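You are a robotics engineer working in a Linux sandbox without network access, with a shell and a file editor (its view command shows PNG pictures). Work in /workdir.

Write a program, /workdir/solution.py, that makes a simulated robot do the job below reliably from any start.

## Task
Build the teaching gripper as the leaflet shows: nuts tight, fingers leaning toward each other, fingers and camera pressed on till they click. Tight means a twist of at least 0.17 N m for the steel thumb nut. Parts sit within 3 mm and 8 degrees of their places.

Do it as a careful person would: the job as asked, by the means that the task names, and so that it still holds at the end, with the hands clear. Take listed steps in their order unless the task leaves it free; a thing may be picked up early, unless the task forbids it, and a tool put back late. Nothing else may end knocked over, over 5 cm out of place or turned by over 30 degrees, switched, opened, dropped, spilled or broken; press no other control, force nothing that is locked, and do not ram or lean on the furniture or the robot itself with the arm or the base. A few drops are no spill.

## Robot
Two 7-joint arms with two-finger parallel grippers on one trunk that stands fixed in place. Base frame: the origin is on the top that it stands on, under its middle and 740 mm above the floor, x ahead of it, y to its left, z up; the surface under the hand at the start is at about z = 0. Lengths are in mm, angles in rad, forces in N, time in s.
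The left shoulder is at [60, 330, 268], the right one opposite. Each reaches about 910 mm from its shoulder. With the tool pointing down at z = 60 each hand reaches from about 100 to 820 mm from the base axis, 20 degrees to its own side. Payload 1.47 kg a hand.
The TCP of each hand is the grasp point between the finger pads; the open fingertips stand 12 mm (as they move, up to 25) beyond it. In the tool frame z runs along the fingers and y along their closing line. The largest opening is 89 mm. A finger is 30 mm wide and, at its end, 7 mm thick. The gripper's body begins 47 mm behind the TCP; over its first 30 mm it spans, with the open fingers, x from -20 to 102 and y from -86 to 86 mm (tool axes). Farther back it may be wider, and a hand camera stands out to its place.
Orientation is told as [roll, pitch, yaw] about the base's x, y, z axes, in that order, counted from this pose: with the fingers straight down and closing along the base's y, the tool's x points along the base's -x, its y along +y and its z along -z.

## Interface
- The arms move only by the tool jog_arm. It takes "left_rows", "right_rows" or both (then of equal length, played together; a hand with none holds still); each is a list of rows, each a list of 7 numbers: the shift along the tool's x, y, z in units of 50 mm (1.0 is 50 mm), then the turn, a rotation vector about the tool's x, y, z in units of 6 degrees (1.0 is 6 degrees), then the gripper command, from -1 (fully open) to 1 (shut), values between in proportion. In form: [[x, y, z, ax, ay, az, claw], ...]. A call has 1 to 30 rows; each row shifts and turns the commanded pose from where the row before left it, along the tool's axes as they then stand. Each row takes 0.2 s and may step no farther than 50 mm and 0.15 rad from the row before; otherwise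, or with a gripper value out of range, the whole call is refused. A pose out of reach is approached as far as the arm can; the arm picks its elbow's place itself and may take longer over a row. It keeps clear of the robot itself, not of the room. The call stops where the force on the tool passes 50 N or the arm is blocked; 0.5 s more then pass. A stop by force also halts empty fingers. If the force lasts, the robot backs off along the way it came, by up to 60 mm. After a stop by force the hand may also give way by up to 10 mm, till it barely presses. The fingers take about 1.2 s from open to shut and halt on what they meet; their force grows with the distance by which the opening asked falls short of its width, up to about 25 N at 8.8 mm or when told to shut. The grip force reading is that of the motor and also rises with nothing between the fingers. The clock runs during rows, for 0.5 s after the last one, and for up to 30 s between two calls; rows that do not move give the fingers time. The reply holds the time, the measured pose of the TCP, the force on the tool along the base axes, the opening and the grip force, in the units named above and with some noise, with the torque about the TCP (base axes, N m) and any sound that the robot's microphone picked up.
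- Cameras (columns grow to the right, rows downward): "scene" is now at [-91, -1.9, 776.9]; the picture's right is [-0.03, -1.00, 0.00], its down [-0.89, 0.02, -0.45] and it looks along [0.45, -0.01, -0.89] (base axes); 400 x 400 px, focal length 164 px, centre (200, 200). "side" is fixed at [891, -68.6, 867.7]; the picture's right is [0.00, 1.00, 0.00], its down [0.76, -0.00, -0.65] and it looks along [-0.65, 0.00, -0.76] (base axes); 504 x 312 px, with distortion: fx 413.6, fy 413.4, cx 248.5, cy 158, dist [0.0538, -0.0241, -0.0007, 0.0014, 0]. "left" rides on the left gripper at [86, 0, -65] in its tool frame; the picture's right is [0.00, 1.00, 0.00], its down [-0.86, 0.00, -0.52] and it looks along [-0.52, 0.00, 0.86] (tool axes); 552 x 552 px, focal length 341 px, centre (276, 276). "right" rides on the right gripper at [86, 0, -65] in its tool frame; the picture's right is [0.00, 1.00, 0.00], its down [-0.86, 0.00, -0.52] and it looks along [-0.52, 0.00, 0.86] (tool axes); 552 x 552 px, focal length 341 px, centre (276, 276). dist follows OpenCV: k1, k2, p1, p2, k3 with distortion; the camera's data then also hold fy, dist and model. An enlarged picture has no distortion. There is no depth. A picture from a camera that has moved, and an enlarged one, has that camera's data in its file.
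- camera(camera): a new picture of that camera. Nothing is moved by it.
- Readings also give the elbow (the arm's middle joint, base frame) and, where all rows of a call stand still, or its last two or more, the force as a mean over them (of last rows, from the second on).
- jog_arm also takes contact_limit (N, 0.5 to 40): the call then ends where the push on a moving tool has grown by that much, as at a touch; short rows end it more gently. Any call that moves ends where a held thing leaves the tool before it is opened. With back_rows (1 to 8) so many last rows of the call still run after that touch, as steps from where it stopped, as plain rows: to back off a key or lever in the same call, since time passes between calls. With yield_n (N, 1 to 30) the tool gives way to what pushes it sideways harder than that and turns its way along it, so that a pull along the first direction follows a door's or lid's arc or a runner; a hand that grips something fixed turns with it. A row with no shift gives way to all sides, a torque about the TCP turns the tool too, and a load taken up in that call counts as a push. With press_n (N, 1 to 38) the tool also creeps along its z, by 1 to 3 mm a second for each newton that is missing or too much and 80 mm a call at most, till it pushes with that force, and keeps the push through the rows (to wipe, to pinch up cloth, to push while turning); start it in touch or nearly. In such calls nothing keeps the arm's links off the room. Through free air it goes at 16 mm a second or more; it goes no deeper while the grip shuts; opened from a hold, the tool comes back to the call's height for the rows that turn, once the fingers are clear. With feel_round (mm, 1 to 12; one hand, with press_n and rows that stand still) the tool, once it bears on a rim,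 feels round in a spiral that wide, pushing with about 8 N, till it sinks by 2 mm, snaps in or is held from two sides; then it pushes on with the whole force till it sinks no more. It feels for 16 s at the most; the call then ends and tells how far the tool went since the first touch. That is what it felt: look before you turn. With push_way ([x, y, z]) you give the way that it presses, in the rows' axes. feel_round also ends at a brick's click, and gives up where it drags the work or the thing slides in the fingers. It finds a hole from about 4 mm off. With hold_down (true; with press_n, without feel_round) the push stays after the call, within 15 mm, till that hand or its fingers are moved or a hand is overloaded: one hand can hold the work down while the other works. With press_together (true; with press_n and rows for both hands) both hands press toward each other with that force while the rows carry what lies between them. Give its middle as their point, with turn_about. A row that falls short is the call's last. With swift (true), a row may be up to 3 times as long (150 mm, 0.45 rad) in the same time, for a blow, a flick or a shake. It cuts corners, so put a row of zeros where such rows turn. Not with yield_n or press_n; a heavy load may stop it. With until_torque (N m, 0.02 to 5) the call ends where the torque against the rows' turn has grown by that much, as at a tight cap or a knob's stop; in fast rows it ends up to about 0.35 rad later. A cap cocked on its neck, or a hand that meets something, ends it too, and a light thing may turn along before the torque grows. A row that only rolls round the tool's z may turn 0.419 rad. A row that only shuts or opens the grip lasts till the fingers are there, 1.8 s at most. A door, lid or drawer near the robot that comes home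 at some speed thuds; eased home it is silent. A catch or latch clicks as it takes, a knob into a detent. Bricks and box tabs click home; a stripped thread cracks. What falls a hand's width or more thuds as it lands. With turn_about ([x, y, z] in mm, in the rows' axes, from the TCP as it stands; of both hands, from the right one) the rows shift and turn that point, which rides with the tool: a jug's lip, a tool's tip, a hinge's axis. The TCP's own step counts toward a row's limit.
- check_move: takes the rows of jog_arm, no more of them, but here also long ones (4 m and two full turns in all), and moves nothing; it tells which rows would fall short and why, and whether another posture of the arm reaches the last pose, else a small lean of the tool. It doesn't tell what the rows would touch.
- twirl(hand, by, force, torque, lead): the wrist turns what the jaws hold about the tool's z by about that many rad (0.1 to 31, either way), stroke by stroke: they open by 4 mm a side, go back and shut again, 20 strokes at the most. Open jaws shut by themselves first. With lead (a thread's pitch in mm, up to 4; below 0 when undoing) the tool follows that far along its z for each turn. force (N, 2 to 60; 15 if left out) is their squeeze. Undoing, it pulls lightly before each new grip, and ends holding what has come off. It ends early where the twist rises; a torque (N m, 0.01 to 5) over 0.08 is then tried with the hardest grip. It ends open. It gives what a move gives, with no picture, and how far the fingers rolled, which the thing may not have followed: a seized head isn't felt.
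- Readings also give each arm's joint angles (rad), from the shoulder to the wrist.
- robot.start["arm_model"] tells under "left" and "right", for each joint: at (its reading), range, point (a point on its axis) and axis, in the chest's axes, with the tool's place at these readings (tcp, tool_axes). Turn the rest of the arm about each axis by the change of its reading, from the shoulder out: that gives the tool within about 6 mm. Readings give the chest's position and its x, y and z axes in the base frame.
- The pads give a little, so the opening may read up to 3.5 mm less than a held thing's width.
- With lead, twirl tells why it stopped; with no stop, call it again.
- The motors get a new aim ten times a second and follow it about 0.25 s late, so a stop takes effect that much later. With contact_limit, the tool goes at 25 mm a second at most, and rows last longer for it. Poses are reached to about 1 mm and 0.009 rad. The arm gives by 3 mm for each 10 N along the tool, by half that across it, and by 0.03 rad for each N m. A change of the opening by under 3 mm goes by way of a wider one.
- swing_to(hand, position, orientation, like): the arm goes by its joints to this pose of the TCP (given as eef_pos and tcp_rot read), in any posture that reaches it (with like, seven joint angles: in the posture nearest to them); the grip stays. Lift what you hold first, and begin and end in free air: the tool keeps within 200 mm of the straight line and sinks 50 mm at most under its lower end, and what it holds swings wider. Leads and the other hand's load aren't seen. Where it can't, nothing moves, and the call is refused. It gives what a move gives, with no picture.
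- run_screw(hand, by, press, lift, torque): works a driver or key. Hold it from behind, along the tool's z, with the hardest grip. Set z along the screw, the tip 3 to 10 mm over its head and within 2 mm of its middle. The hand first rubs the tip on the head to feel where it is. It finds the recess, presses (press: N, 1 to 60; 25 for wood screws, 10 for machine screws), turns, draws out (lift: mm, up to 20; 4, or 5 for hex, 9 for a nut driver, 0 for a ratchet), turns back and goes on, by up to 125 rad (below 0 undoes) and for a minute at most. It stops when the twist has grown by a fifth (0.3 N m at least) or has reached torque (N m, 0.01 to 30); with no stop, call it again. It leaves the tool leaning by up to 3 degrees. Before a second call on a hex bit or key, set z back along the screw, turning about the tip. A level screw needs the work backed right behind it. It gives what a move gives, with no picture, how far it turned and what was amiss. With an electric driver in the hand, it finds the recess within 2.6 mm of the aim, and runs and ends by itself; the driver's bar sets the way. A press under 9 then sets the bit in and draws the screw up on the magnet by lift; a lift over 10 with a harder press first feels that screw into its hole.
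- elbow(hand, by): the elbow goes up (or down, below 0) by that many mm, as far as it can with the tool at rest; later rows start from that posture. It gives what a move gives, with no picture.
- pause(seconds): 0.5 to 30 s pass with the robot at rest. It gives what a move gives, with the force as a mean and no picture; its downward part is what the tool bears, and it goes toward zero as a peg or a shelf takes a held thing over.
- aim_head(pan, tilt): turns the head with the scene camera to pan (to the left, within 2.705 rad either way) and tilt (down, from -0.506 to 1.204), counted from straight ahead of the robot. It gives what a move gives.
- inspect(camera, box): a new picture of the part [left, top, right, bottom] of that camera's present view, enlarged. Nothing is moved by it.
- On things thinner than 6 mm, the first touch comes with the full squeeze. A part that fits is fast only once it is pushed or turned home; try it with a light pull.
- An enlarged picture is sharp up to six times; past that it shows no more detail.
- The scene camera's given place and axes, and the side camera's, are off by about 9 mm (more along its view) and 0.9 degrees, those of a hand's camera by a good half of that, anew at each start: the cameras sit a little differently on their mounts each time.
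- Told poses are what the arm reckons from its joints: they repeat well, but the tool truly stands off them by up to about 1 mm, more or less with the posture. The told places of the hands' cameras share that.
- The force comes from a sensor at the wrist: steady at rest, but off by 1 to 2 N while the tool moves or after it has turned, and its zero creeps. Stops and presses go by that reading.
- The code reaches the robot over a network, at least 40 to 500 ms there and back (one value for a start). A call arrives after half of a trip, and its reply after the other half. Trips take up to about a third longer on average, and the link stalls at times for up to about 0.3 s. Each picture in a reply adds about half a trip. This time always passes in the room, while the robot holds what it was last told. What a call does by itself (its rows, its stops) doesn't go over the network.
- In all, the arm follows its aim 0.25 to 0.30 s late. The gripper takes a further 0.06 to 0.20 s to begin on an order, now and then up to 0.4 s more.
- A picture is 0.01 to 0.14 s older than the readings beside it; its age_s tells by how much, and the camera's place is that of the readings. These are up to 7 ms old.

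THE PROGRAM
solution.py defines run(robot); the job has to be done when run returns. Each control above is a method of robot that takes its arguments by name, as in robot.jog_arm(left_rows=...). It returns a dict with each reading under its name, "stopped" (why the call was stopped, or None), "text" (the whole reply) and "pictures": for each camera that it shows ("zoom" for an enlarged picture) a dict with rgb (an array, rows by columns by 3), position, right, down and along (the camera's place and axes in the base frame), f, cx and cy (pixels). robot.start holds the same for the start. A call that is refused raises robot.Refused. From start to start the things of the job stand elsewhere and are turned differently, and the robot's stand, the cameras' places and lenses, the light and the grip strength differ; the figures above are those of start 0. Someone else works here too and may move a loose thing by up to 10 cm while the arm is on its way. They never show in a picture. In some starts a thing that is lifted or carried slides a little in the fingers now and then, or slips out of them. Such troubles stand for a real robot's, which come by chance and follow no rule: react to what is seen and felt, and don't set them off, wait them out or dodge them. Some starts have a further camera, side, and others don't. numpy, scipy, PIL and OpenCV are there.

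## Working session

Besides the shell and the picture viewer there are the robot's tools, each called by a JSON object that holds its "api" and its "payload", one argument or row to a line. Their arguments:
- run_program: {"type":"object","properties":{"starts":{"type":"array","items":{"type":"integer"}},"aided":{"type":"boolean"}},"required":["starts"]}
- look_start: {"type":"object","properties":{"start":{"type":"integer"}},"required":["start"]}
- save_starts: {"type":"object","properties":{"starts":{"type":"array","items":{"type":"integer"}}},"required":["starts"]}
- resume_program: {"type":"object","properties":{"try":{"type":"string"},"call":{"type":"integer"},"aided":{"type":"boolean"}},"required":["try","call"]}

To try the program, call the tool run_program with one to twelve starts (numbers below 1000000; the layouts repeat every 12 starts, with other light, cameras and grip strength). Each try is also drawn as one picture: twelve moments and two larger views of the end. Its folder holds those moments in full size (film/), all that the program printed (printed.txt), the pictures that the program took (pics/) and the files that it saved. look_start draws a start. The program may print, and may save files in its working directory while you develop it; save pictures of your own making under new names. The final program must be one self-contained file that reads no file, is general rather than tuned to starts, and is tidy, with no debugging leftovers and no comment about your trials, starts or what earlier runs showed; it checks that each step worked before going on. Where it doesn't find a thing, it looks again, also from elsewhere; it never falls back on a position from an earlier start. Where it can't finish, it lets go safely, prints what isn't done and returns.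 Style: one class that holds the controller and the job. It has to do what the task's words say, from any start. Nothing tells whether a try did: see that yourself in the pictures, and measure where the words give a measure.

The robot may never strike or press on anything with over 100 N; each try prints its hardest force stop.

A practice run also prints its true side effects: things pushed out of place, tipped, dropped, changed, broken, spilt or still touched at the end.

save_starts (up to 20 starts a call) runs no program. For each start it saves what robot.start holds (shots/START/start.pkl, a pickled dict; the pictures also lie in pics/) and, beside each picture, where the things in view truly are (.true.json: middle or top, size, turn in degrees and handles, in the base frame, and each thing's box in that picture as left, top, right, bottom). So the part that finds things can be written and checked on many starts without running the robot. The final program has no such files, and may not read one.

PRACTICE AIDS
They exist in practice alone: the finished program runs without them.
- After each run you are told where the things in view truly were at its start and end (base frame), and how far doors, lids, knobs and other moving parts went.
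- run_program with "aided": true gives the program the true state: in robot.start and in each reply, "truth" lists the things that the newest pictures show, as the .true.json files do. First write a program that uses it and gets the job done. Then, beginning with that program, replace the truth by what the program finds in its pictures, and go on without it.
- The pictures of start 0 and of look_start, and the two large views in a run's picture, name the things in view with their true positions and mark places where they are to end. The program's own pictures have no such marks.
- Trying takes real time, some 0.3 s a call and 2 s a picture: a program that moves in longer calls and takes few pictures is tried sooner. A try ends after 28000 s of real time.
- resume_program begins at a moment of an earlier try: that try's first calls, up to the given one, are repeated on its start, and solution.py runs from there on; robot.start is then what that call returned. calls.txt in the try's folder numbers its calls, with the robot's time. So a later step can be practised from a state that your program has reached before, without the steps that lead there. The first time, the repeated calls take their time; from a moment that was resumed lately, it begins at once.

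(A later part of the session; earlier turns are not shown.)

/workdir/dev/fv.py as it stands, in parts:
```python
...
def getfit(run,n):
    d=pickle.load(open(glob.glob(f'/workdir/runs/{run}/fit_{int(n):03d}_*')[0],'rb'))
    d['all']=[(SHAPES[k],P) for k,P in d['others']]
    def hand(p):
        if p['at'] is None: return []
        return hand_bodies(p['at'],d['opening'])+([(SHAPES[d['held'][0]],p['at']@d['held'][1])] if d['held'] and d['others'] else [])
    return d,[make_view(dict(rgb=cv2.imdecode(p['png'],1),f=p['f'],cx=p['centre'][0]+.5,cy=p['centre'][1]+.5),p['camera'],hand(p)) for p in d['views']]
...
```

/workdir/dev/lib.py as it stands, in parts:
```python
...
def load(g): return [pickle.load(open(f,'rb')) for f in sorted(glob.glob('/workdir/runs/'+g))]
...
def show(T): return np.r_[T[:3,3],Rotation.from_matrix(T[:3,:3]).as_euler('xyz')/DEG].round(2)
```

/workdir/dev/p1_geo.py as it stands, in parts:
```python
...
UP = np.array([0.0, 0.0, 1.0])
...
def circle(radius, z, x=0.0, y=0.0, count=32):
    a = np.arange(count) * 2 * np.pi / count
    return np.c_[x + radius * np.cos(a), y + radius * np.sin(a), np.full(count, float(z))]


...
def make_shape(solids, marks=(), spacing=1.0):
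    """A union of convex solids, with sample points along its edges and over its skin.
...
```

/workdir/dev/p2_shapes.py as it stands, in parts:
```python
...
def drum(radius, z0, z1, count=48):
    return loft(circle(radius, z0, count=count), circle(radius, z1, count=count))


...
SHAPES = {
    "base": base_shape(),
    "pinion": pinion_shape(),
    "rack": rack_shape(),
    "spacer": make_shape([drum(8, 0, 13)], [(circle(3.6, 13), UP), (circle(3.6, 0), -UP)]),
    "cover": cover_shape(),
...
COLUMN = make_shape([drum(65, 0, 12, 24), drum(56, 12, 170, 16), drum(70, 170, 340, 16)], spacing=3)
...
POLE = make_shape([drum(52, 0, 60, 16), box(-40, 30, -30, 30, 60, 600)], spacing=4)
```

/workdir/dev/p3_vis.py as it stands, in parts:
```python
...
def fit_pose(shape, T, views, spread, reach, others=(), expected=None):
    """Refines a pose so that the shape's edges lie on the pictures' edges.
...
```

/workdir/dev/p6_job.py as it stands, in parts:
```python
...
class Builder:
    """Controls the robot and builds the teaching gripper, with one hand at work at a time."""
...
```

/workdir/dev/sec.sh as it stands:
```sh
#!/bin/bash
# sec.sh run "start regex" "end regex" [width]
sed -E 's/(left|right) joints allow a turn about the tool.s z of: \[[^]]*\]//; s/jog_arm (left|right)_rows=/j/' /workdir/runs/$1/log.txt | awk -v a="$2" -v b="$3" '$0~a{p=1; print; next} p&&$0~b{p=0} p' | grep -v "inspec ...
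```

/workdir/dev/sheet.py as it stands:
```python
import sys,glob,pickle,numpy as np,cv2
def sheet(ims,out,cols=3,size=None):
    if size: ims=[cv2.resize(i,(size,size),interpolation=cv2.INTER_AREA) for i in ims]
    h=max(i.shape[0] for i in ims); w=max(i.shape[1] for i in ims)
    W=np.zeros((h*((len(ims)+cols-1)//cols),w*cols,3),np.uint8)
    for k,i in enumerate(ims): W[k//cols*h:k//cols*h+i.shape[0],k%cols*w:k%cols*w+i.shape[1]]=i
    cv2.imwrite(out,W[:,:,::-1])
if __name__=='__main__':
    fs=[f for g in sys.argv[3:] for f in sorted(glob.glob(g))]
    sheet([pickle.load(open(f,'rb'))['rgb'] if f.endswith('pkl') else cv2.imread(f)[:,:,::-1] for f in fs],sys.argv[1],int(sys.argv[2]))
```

```bash
cd /workdir/dev; cat >> lib.py <<'E'
def thaw(v):
    if isinstance(v, tuple):
        if v[0] == "@shape": return {**SHAPES, "POLE": POLE, "COLUMN": COLUMN}[v[1]]
        if v[0] == "@nt": return globals()[v[1]](*map(thaw, v[2]))
        return (list if v[0] == "@list" else tuple)(map(thaw, v[1]))
    if isinstance(v, dict): return {k: thaw(x) for k, x in v.items()}
    return v
def builder(run,call):
    b=Builder.__new__(Builder); vars(b).update(thaw(pickle.load(open('/workdir/runs/%s/state_%04d.pkl'%(run,call),'rb')))); return b
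E
python - <<'E'
from lib import *
b=builder('012_start21',294)
for t in b.loose: print(t.kind,show(t.pose))
E
cat fv.py; S=400 python fv.py 012_start13 69 81 78 66 82 60; cp ../pics/a.png ../pics/b.png;  S=400 RAW=1 python fv.py 012_start13 69 81 78 66 82 60; python -c "
import cv2,numpy as np
a,b=cv2.imread('/workdir/pics/a.png'),cv2.imread('/workdir/pics/b.png'); cv2.imwrite('/workdir/pics/a.png',np.vstack([a,b]))"
```

```text
finger [390.37 170.37   0.13  -0.07   0.01  42.87]
nut [ 203.46 -297.32   -0.04   -0.     -0.      3.1 ]
finger [424.66 260.01   0.29  -0.07  -0.01 -16.08]
cover [ 524.48 -286.33   15.87    0.03    0.08    5.25]
nut [ 396.97 -273.54   -0.11    0.03    0.01   -1.88]
nut [ 401.6  -356.02   -0.01   -0.01    0.01   -0.72]
camera [396.44  98.16  -0.27   0.03  -0.03  86.62]
tip [227.54 103.43  -1.18   0.01  -0.05 137.43]
tip [263.14  33.03  -0.31   0.01   0.02 148.88]
spacer [164.12 -45.78  -0.96  -0.05   0.06  -9.22]
spacer [164.2  -44.74  -0.08   0.     0.     0.  ]
"""fv.py run n1 n2 ... : overlay of logged fits (RAW=1: no overlay, G=gamma)"""
from lib import *
def getfit(run,n):
    d=pickle.load(open(glob.glob(f'/workdir/runs/{run}/fit_{int(n):03d}_*')[0],'rb'))
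    d['all']=[(SHAPES[k],P) for k,P in d['others']]
    def hand(p):
        if p['at'] is None: return []
        return hand_bodies(p['at'],d['opening'])+([(SHAPES[d['held'][0]],p['at']@d['held'][1])] if d['held'] and d['others'] else [])
    return d,[make_view(dict(rgb=cv2.imdecode(p['png'],1),f=p['f'],cx=p['centre'][0]+.5,cy=p['centre'][1]+.5),p['camera'],hand(p)) for p in d['views']]
def gam(v): return v._replace(rgb=np.uint8(255*(v.rgb/255)**float(os.environ.get('G',1))))
if __name__=='__main__':
    ims=[]; run=None
    for a in sys.argv[1:]:
        if '_' in a: run=a; continue
        d,vs=getfit(run,a)
        for v in vs[:int(os.environ.get('V',9))]:
            im=draw(gam(v),[] if 'RAW' in os.environ else [(SHAPES[d['kind']],d['fit'])],d['all'])
            cv2.putText(im,f'{run.split("start")[1]}:{a} {d["kind"]}',(5,25),0,.9,(255,255,0),2); ims.append(im)
    sheet(ims,'/workdir/pics/a.png',min(int(os.environ.get('C',4)),len(ims)),int(os.environ.get('S',340)))
```

View /workdir/pics/a.png

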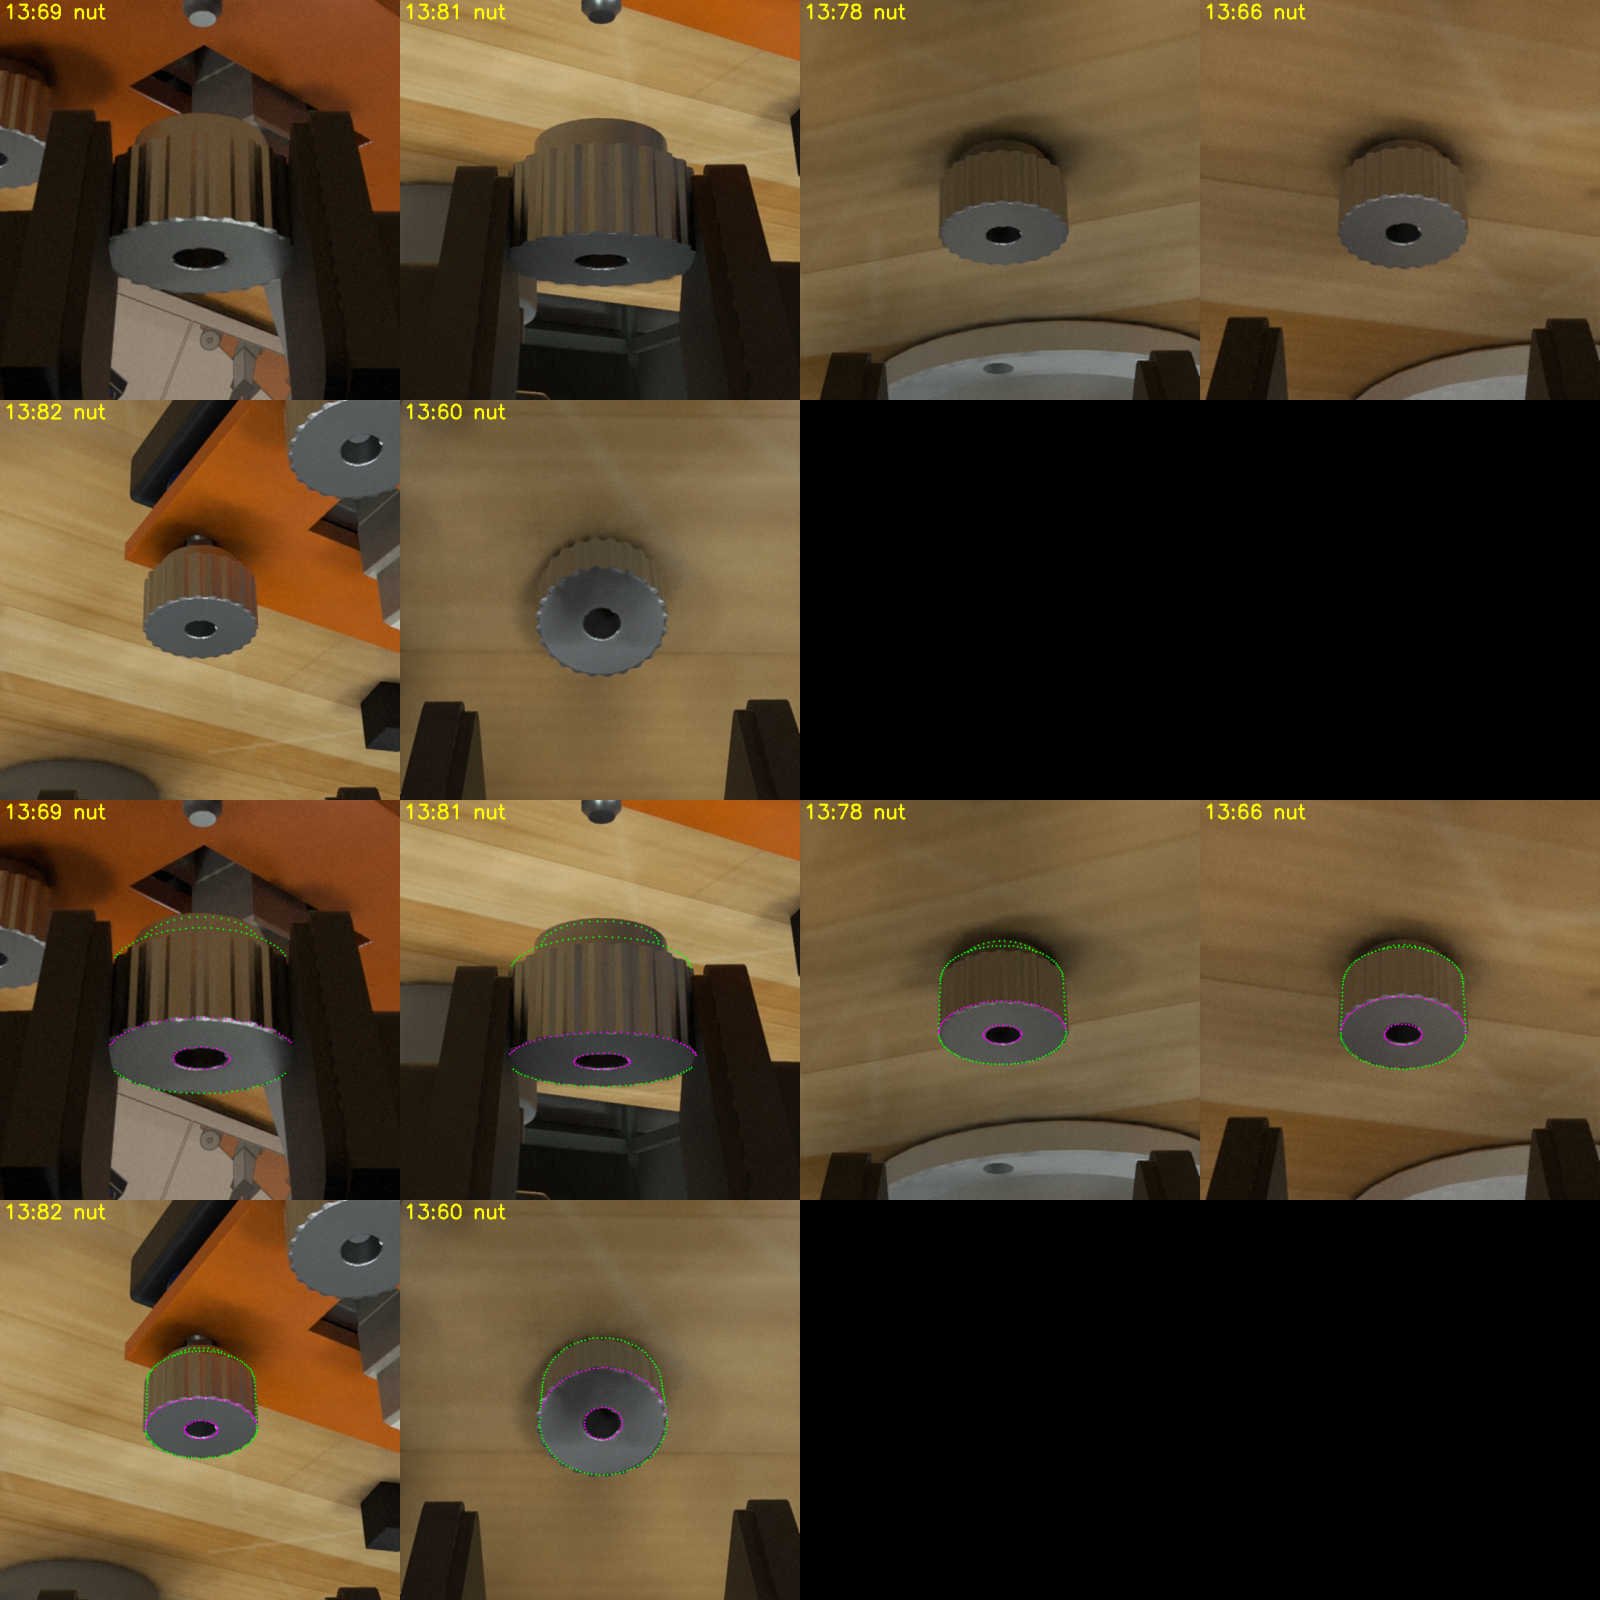

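```bash
cd /workdir/dev; cat > t.py <<'E'
from fv import *
data=[]
for f in sorted(glob.glob('/workdir/runs/012*/fit_*_nut.pkl')):
    d,vs=getfit(f.split('/')[-2],f.split('fit_')[1][:3])
    if len(vs)==1: data.append((d,vs))
data=data[::2]; print(len(data))
def ev(p):
    r,h,R,H,k=p
    sh=make_shape([drum(r, 0, h), drum(R, h, H)], [(circle(k, H), UP), (circle(k, 0), -UP)])
    s=[fit_pose(sh,d['fit'],vs,[1,1,1,.003,.003,.01],1,d['all']).score for d,vs in data]
    return np.mean(s),np.min(s)
p=np.array([8,4,12.05,16,3.6]); best=ev(p); print(best)
for st in (.5,.25,.12):
  for i in range(5):
    for sg in (1,-1):
        while True:
            q=p.copy(); q[i]+=sg*st; e=ev(q)
            if e[0]>best[0]+.001: p,best=q,e
            else: break
  print(p,best)
E
time python t.py
```

```text
25
(np.float64(0.6161873528187282), np.float64(0.5447018920204882))
[ 9.    4.5  12.05 16.    3.6 ] (np.float64(0.6658711954048439), np.float64(0.5641864275758861))
[ 9.    4.5  12.3  15.75  3.35] (np.float64(0.6932481693314537), np.float64(0.5535684571642525))
[ 9.12  4.74 12.3  15.75  3.47] (np.float64(0.7071633450493177), np.float64(0.5582042050315711))
real	0m31.380s
user	0m31.064s
sys	0m0.264s
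```

```bash
cd /workdir/dev; cat ed.py; cat t_det.py t_plan.py; ls ../runs/012_start17 | head -20; ls ../runs/012_start17/pics | head; du -sh ../runs; df -h /workdir | tail -1
```

```text
class F:
    def __init__(s,f): s.f=f; s.s=open('/workdir/dev/'+f).read()
    def __enter__(s): return s
    def __exit__(s,t,*a):
        if t is None: open('/workdir/dev/'+s.f,'w').write(s.s)
    def sub(s,a,b,all=False):
        assert a in s.s,a
        assert all or s.s.count(a)==1,('ambiguous',a)
        s.s=s.s.replace(a,b)
    def between(s,a,b,new):
        i=s.s.index(a); j=s.s.index(b,i+1) if b else len(s.s); s.s=s.s[:i]+new+s.s[j:]
from t_col import *
import time
from multiprocessing import Pool
cv2.setNumThreads(1)
def go(s):
    out=[]; tt=true_things(C[s]['truth']); n=0; t0=time.time(); seen=set(); ims=[]
    for i,(d,v,fixed) in enumerate(views(s)):
        found=find_parts(v,{k:upright_stances(k) for k in PARTS},fixed); n+=1; used=set(); bad=False
        for k,f in found:
            m=[j for j,(kk,T) in enumerate(tt) if kk==k and np.linalg.norm(T[:2,3]-f.pose[:2,3])<7 and (PARTS[k].symmetry==0 or k=='pinion' or abs(wrapped(yaw_of(T)-yaw_of(f.pose),PARTS[k].symmetry))<.12)]
            if m: used.add(m[0]); seen.add(m[0])
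            elif k=='camera' : out.append(f'{s} cam {show(f.pose)[[0,1,5]].round()}') if 'cam' not in seen else None; seen.add('cam')
            else: out.append(f'{s} {i} {d["cam"]} FALSE {k} {show(f.pose)} {f.score:.2f} {f.seen:.2f}'); bad=True
        for j,(k,T) in enumerate(tt):
            sn=visible_edges(SHAPES[k],T,v,fixed)[3]
            if j not in used and sn>.8: out.append(f'{s} {i} {d["cam"]} MISS {k} {T[:2,3]} {sn:.2f} {pixels_per_mm(v,T[:3,3]):.2f}')
    out.append(f'{s} seen {len(seen)} time {(time.time()-t0)/n:.1f}')
    return out
with Pool(2) as p:
    for o in p.imap(go,range(12)): print('\n'.join(o))
from lib import *
import time
C=pickle.load(open('cal.pkl','rb'))
NAMES={'brass pinion':'pinion','spacer':'spacer','toothed rack':'rack','gripper finger':'finger','slotted cover':'cover','rubber tip':'tip','steel thumb nut':'nut','wrist camera':'camera'}
def true_things(truth):
    out=[]
    for t in truth:
        if t['name'] in NAMES:
            k=NAMES[t['name']]; m=SHAPES[k].middle
            T=pose(*t['centre'][:2],t['foot_top_z'][0],(t['yaw']+90)*DEG)@pose(-m[0],-m[1])
            if not any(o.kind==k and np.linalg.norm(o.pose[:3,3]-T[:3,3])<5 for o in out): out.append(Thing(k,T))
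    return out
class R: pass
def builder(s):
    r=R(); r.start=pickle.load(open(f'/workdir/shots/{s}/start.pkl','rb'))
    b=Builder(r)
    b.bases={h:C[s][h][1] for h in SIDES}
    b.furniture.append((SHAPES['leaflet'],C[s]['leaflet']))
    b.loose=true_things(C[s]['truth'])
    cams={0:(397,94,79),1:(343,214,81),2:(411,84,61),3:(454,89,98),5:(350,159,78),6:(338,191,116),7:(384,107,96),8:(346,8,63),9:(394,99,87),10:(278,155,111),11:(369,204,63)}
    if s in cams: b.loose.append(Thing('camera',pose(*cams[s][:2],0,cams[s][2]*DEG)))
    return b
if __name__=='__main__':
  for s in map(int,sys.argv[1:]):
    b=builder(s); print('layout',s,len(b.loose))
    for step in STEPS:
        for k in range(3):
            t=time.time()
            things=[t for t in b.loose if t.kind==step.kind]
            if not things: print('none',step.name); break
            thing=max(things,key=lambda thing: distance([body_of(thing)], skin_of(b.bodies(but=thing))))
            plan,direct=b.plan(thing,step,SIDES)
            b.loose=[o for o in b.loose if o is not thing]
            if plan is None: print('  NO PLAN',step.name,middle_of(thing).round()); break
            if plan.cost>5.5 or not direct or time.time()-t>5: print('  %-9s'%step.name,middle_of(thing)[:2].round(),direct,plan.hand,'cost %.1f grasp %.1f'%(plan.cost,plan.grasp.cost),plan.grasp.width,plan.grasp.opening,show(plan.pick)[2:].round(),show(plan.place)[3:].round(),'%.1fs'%(time.time()-t))
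            if direct: break
            b.loose.append(Thing(thing.kind,plan.place@inverse(plan.grasp.pose)))
        b.built[step.name]=step
calls.txt
film
film.png
fit_001_calibrate_other.pkl
fit_002_calibrate_other.pkl
fit_003_calibrate_other.pkl
fit_004_calibrate_other.pkl
fit_005_calibrate_other.pkl
fit_006_calibrate_other.pkl
fit_007_pick_pinion.pkl
fit_008_pick_pinion.pkl
fit_009_measure_seat_base.pkl
fit_010_held_fit_pinion.pkl
fit_011_sight_pinion.pkl
fit_012_pick_rack.pkl
fit_013_pick_rack.pkl
fit_014_sight_pinion.pkl
fit_015_measure_seat_base.pkl
fit_016_held_fit_rack.pkl
fit_017_sight_rack.pkl
000_left.json
000_left.png
000_right.json
000_right.png
000_scene.json
000_scene.png
000_side.json
000_side.png
009_scene.json
009_scene.png
1.7G	../runs
/dev/vda        252G  3.1G   79G   4% /
```

```bash
cd /workdir/dev; grep -h POSTURE ../runs/012*/log.txt | sed 's/^ *//' ; ./sec.sh 012_start15 "do_step nut 3" "do_step nut 4" 200 | grep -v "truth" | head -32; python - <<'E'
from lib import *
b=builder('012_start21',294); print(b.arms['left'].limits.T)
E
```

```text
POSTURE [-0.45 -0.57  1.01  2.71  0.64  0.87 -0.24] [ 0.38 -0.33  0.14  2.75  0.07  0.72  0.2 ]
POSTURE [-0.55 -0.52  1.15  2.73  0.71  0.78 -0.02] [ 0.37 -0.25  0.15  2.78  0.07  0.61  0.45]
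POSTURE [-0.58 -0.44  1.25  2.49  0.54  0.87  0.  ] [ 0.52 -0.15  0.16  2.52  0.02  0.76  0.4 ]
POSTURE [ 0.14  0.42  1.23  2.21 -0.53  0.86  0.46] [ 1.17  0.15  0.15  2.24 -0.03  0.76  0.1 ]
POSTURE [ 0.21  0.48  1.15  2.22 -0.61  0.81  0.43] [ 1.06  0.21  0.26  2.25 -0.08  0.69  0.05]
POSTURE [-1.11  0.65  1.82  2.48 -0.78  1.   -0.33] [ 0.45 -0.16  0.21  2.53  0.04  0.76 -0.95]
POSTURE [-2.81  1.11  2.28  2.1  -0.8   1.86 -1.3 ] [-0.91 -0.47 -0.26  2.18 -0.12  1.42 -2.  ]
POSTURE [ 0.45  0.76  1.09  1.69 -0.79  1.09  0.75] [ 1.16  0.45  0.16  1.74 -0.12  0.88  0.35]
POSTURE [ 0.28  1.15  1.28  1.61 -0.96  1.09 -0.78] [ 0.96  0.62  0.26  1.67  0.14  0.8  -1.4 ]
POSTURE [-2.82  1.09  2.27  2.09 -0.78  1.84 -1.32] [-0.9  -0.46 -0.27  2.17 -0.12  1.42 -2.  ]
POSTURE [-0.98  0.95  1.53  2.14 -1.05  1.23 -0.52] [ 0.14  0.15  0.2   2.23 -0.05  0.77 -1.2 ]
POSTURE [-0.99  0.94  1.54  2.15 -1.03  1.23 -0.54] [ 0.37  0.14 -0.03  2.23  0.01  0.77 -1.25]
POSTURE [ 0.15 -0.95 -0.86  2.12 -0.67  1.71 -1.44] [-0.9  -0.47 -0.27  2.18 -0.12  1.41 -2.  ]
>do_step nut 3
>fetch nut 3 0
>plan (nut, [236.0 -266.6 -0.5 0.0 -0.0 1.5]) nut 3 {left,right}
<plan (Plan(3.6 left g[-5.5 0.0 30.6 0.0 -15.0 0.0] w24 pick[241.4 -266.5 30.1 -0.0 -15.0 -178.5] place[362.3 91.2 93.0 -0.0 -14.9 165.2]), True) cpu 4
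#402 j30 t1276 [171.9, -660.4, 329.6] [  -0.1   -0.2 -130. ] F[0.5, 0.6, -0.1] M[-0.08, 0.08, -0.01] op 35.6 gf 0.0 
#403 j1 t1277 [172.1, -660.3, 329.6] [  -0.1   -0.2 -130. ] F[0.52, 0.49, -0.18] M[-0.06, 0.08, -0.01] op 35.6 gf 0.1 
>face (nut, [236.0 -266.6 -0.5 0.0 -0.0 1.5]) 214.46 [241.4 -266.5 30.1 -0.0 -15.0 -178.5]
<travel False 
<travel False 
<travel False 
#405 j30 t1292 [478.1, 188.0, 126.3] [ 22.7 -11.3 116.4] F[1.1, 0.2, -0.3] M[-0.02, 0.17, 0.02] op 24.0 gf 0.0 
#406 j29 t1298 [223.5, -240.9, 138.0] [ -0.1   5.  121.2] F[0.5, -0.7, -0.1] M[0.11, 0.08, -0.01] op 24.0 gf 0.1 
POSTURE [ 0.45  0.76  1.09  1.69 -0.79  1.09  0.75] [ 1.16  0.45  0.16  1.74 -0.12  0.88  0.35]
<face True cpu 8
>plan (nut, [236.6 -266.8 -0.2 -0.0 0.0 7.8]) nut 3 (left)
<plan (Plan(3.7 left g[5.5 0.0 30.6 0.0 15.0 0.0] w24 pick[241.0 -263.4 30.4 -0.0 15.0 37.8] place[352.1 92.6 93.5 -0.0 15.1 179.6]), True) 
>pick (nut, [236.6 -266.8 -0.2 -0.0 0.0 7.8]) Plan(3.7 left g[5.5 0.0 30.6 0.0 15.0 0.0] w24 pick[241.0 -263.4 30.4 -0.0 15.0 37.8] place[352.1 92.6 93.5 -0.0 15.1 179.6]) view
#408 j3 t1303 [223.7, -241.2, 138.1] [ -0.1   5.  121.2] F[0.19, -0.43, -0.28] M[0.09, 0.04, -0.01] op 34.0 gf 0.2 
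#410 j30 t1310 [252.4, -254.6, 83.1] [-0.2 15.1 37.9] F[-0.08, -0.33, -0.02] M[0.04, -0.03, 0.0] op 34.0 gf 0.1 
#411 j1 t1312 [252.4, -254.7, 83.2] [-0.2 15.1 38. ] F[-0.28, -0.33, -0.23] M[0.07, -0.02, 0.0] op 34.0 gf 0.0 
POSTURE [ 0.28  1.15  1.28  1.61 -0.96  1.09 -0.78] [ 0.96  0.62  0.26  1.67  0.14  0.8  -1.4 ]
FIT71 pick nut Fit([237.5 -266.8 0.0 -0.0 -0.0 4.2] sc 0.61 seen 1.00 n 148) moved [0.83 0.04 0.25] [ 0.   -0.05 -3.57]
FIT72 pick nut Fit([236.9 -266.9 0.2 -0.0 0.0 12.5] sc 0.64 seen 1.00 n 298) moved [ 0.25 -0.08  0.44] [-0.01 -0.01  4.68]
#413 j2 t1313 [249.4, -257.2, 69.5] [ 0.2 15.  38. ] F[0.1, -0.4, 0.0] M[0.08, 0.02, -0.01] op 34.0 gf 0.1 
#414 j10 contact_limit=8 t1316 [241.5, -263.3, 31.3] [ 0.2 14.9 38. ] F[-0.1, 0.0, -0.2] M[0.0, -0.01, 0.0] op 34.0 gf 0.1 
#415 j3 t1318 [241.4, -263.3, 31.4] [ 0.2 14.9 38. ] F[0.01, -0.05, -0.18] M[0.0, -0.01, 0.01] op 0.0 gf 21.9 
>let_go
#416 j3 t1320 [241.4, -263.3, 31.3] [ 0.2 14.9 38. ] F[-0.06, -0.07, -0.19] M[0.03, 0.0, 0.0] op 32.0 gf 0.1 
#417 j7 t1322 [257.0, -251.3, 104.1] [ 0.1 14.9 38. ] F[-0.1, -0.3, -0.3] M[0.03, -0.01, 0.0] op 32.0 gf 0.0 
<pick False 
<fetch None cpu 15
>fetch nut 3 0
[[-3.054 -2.025 -3.054 -0.052 -3.054 -1.658 -3.054]
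 [ 3.054  2.059  3.054  3.159  3.054  3.107  3.054]]
```

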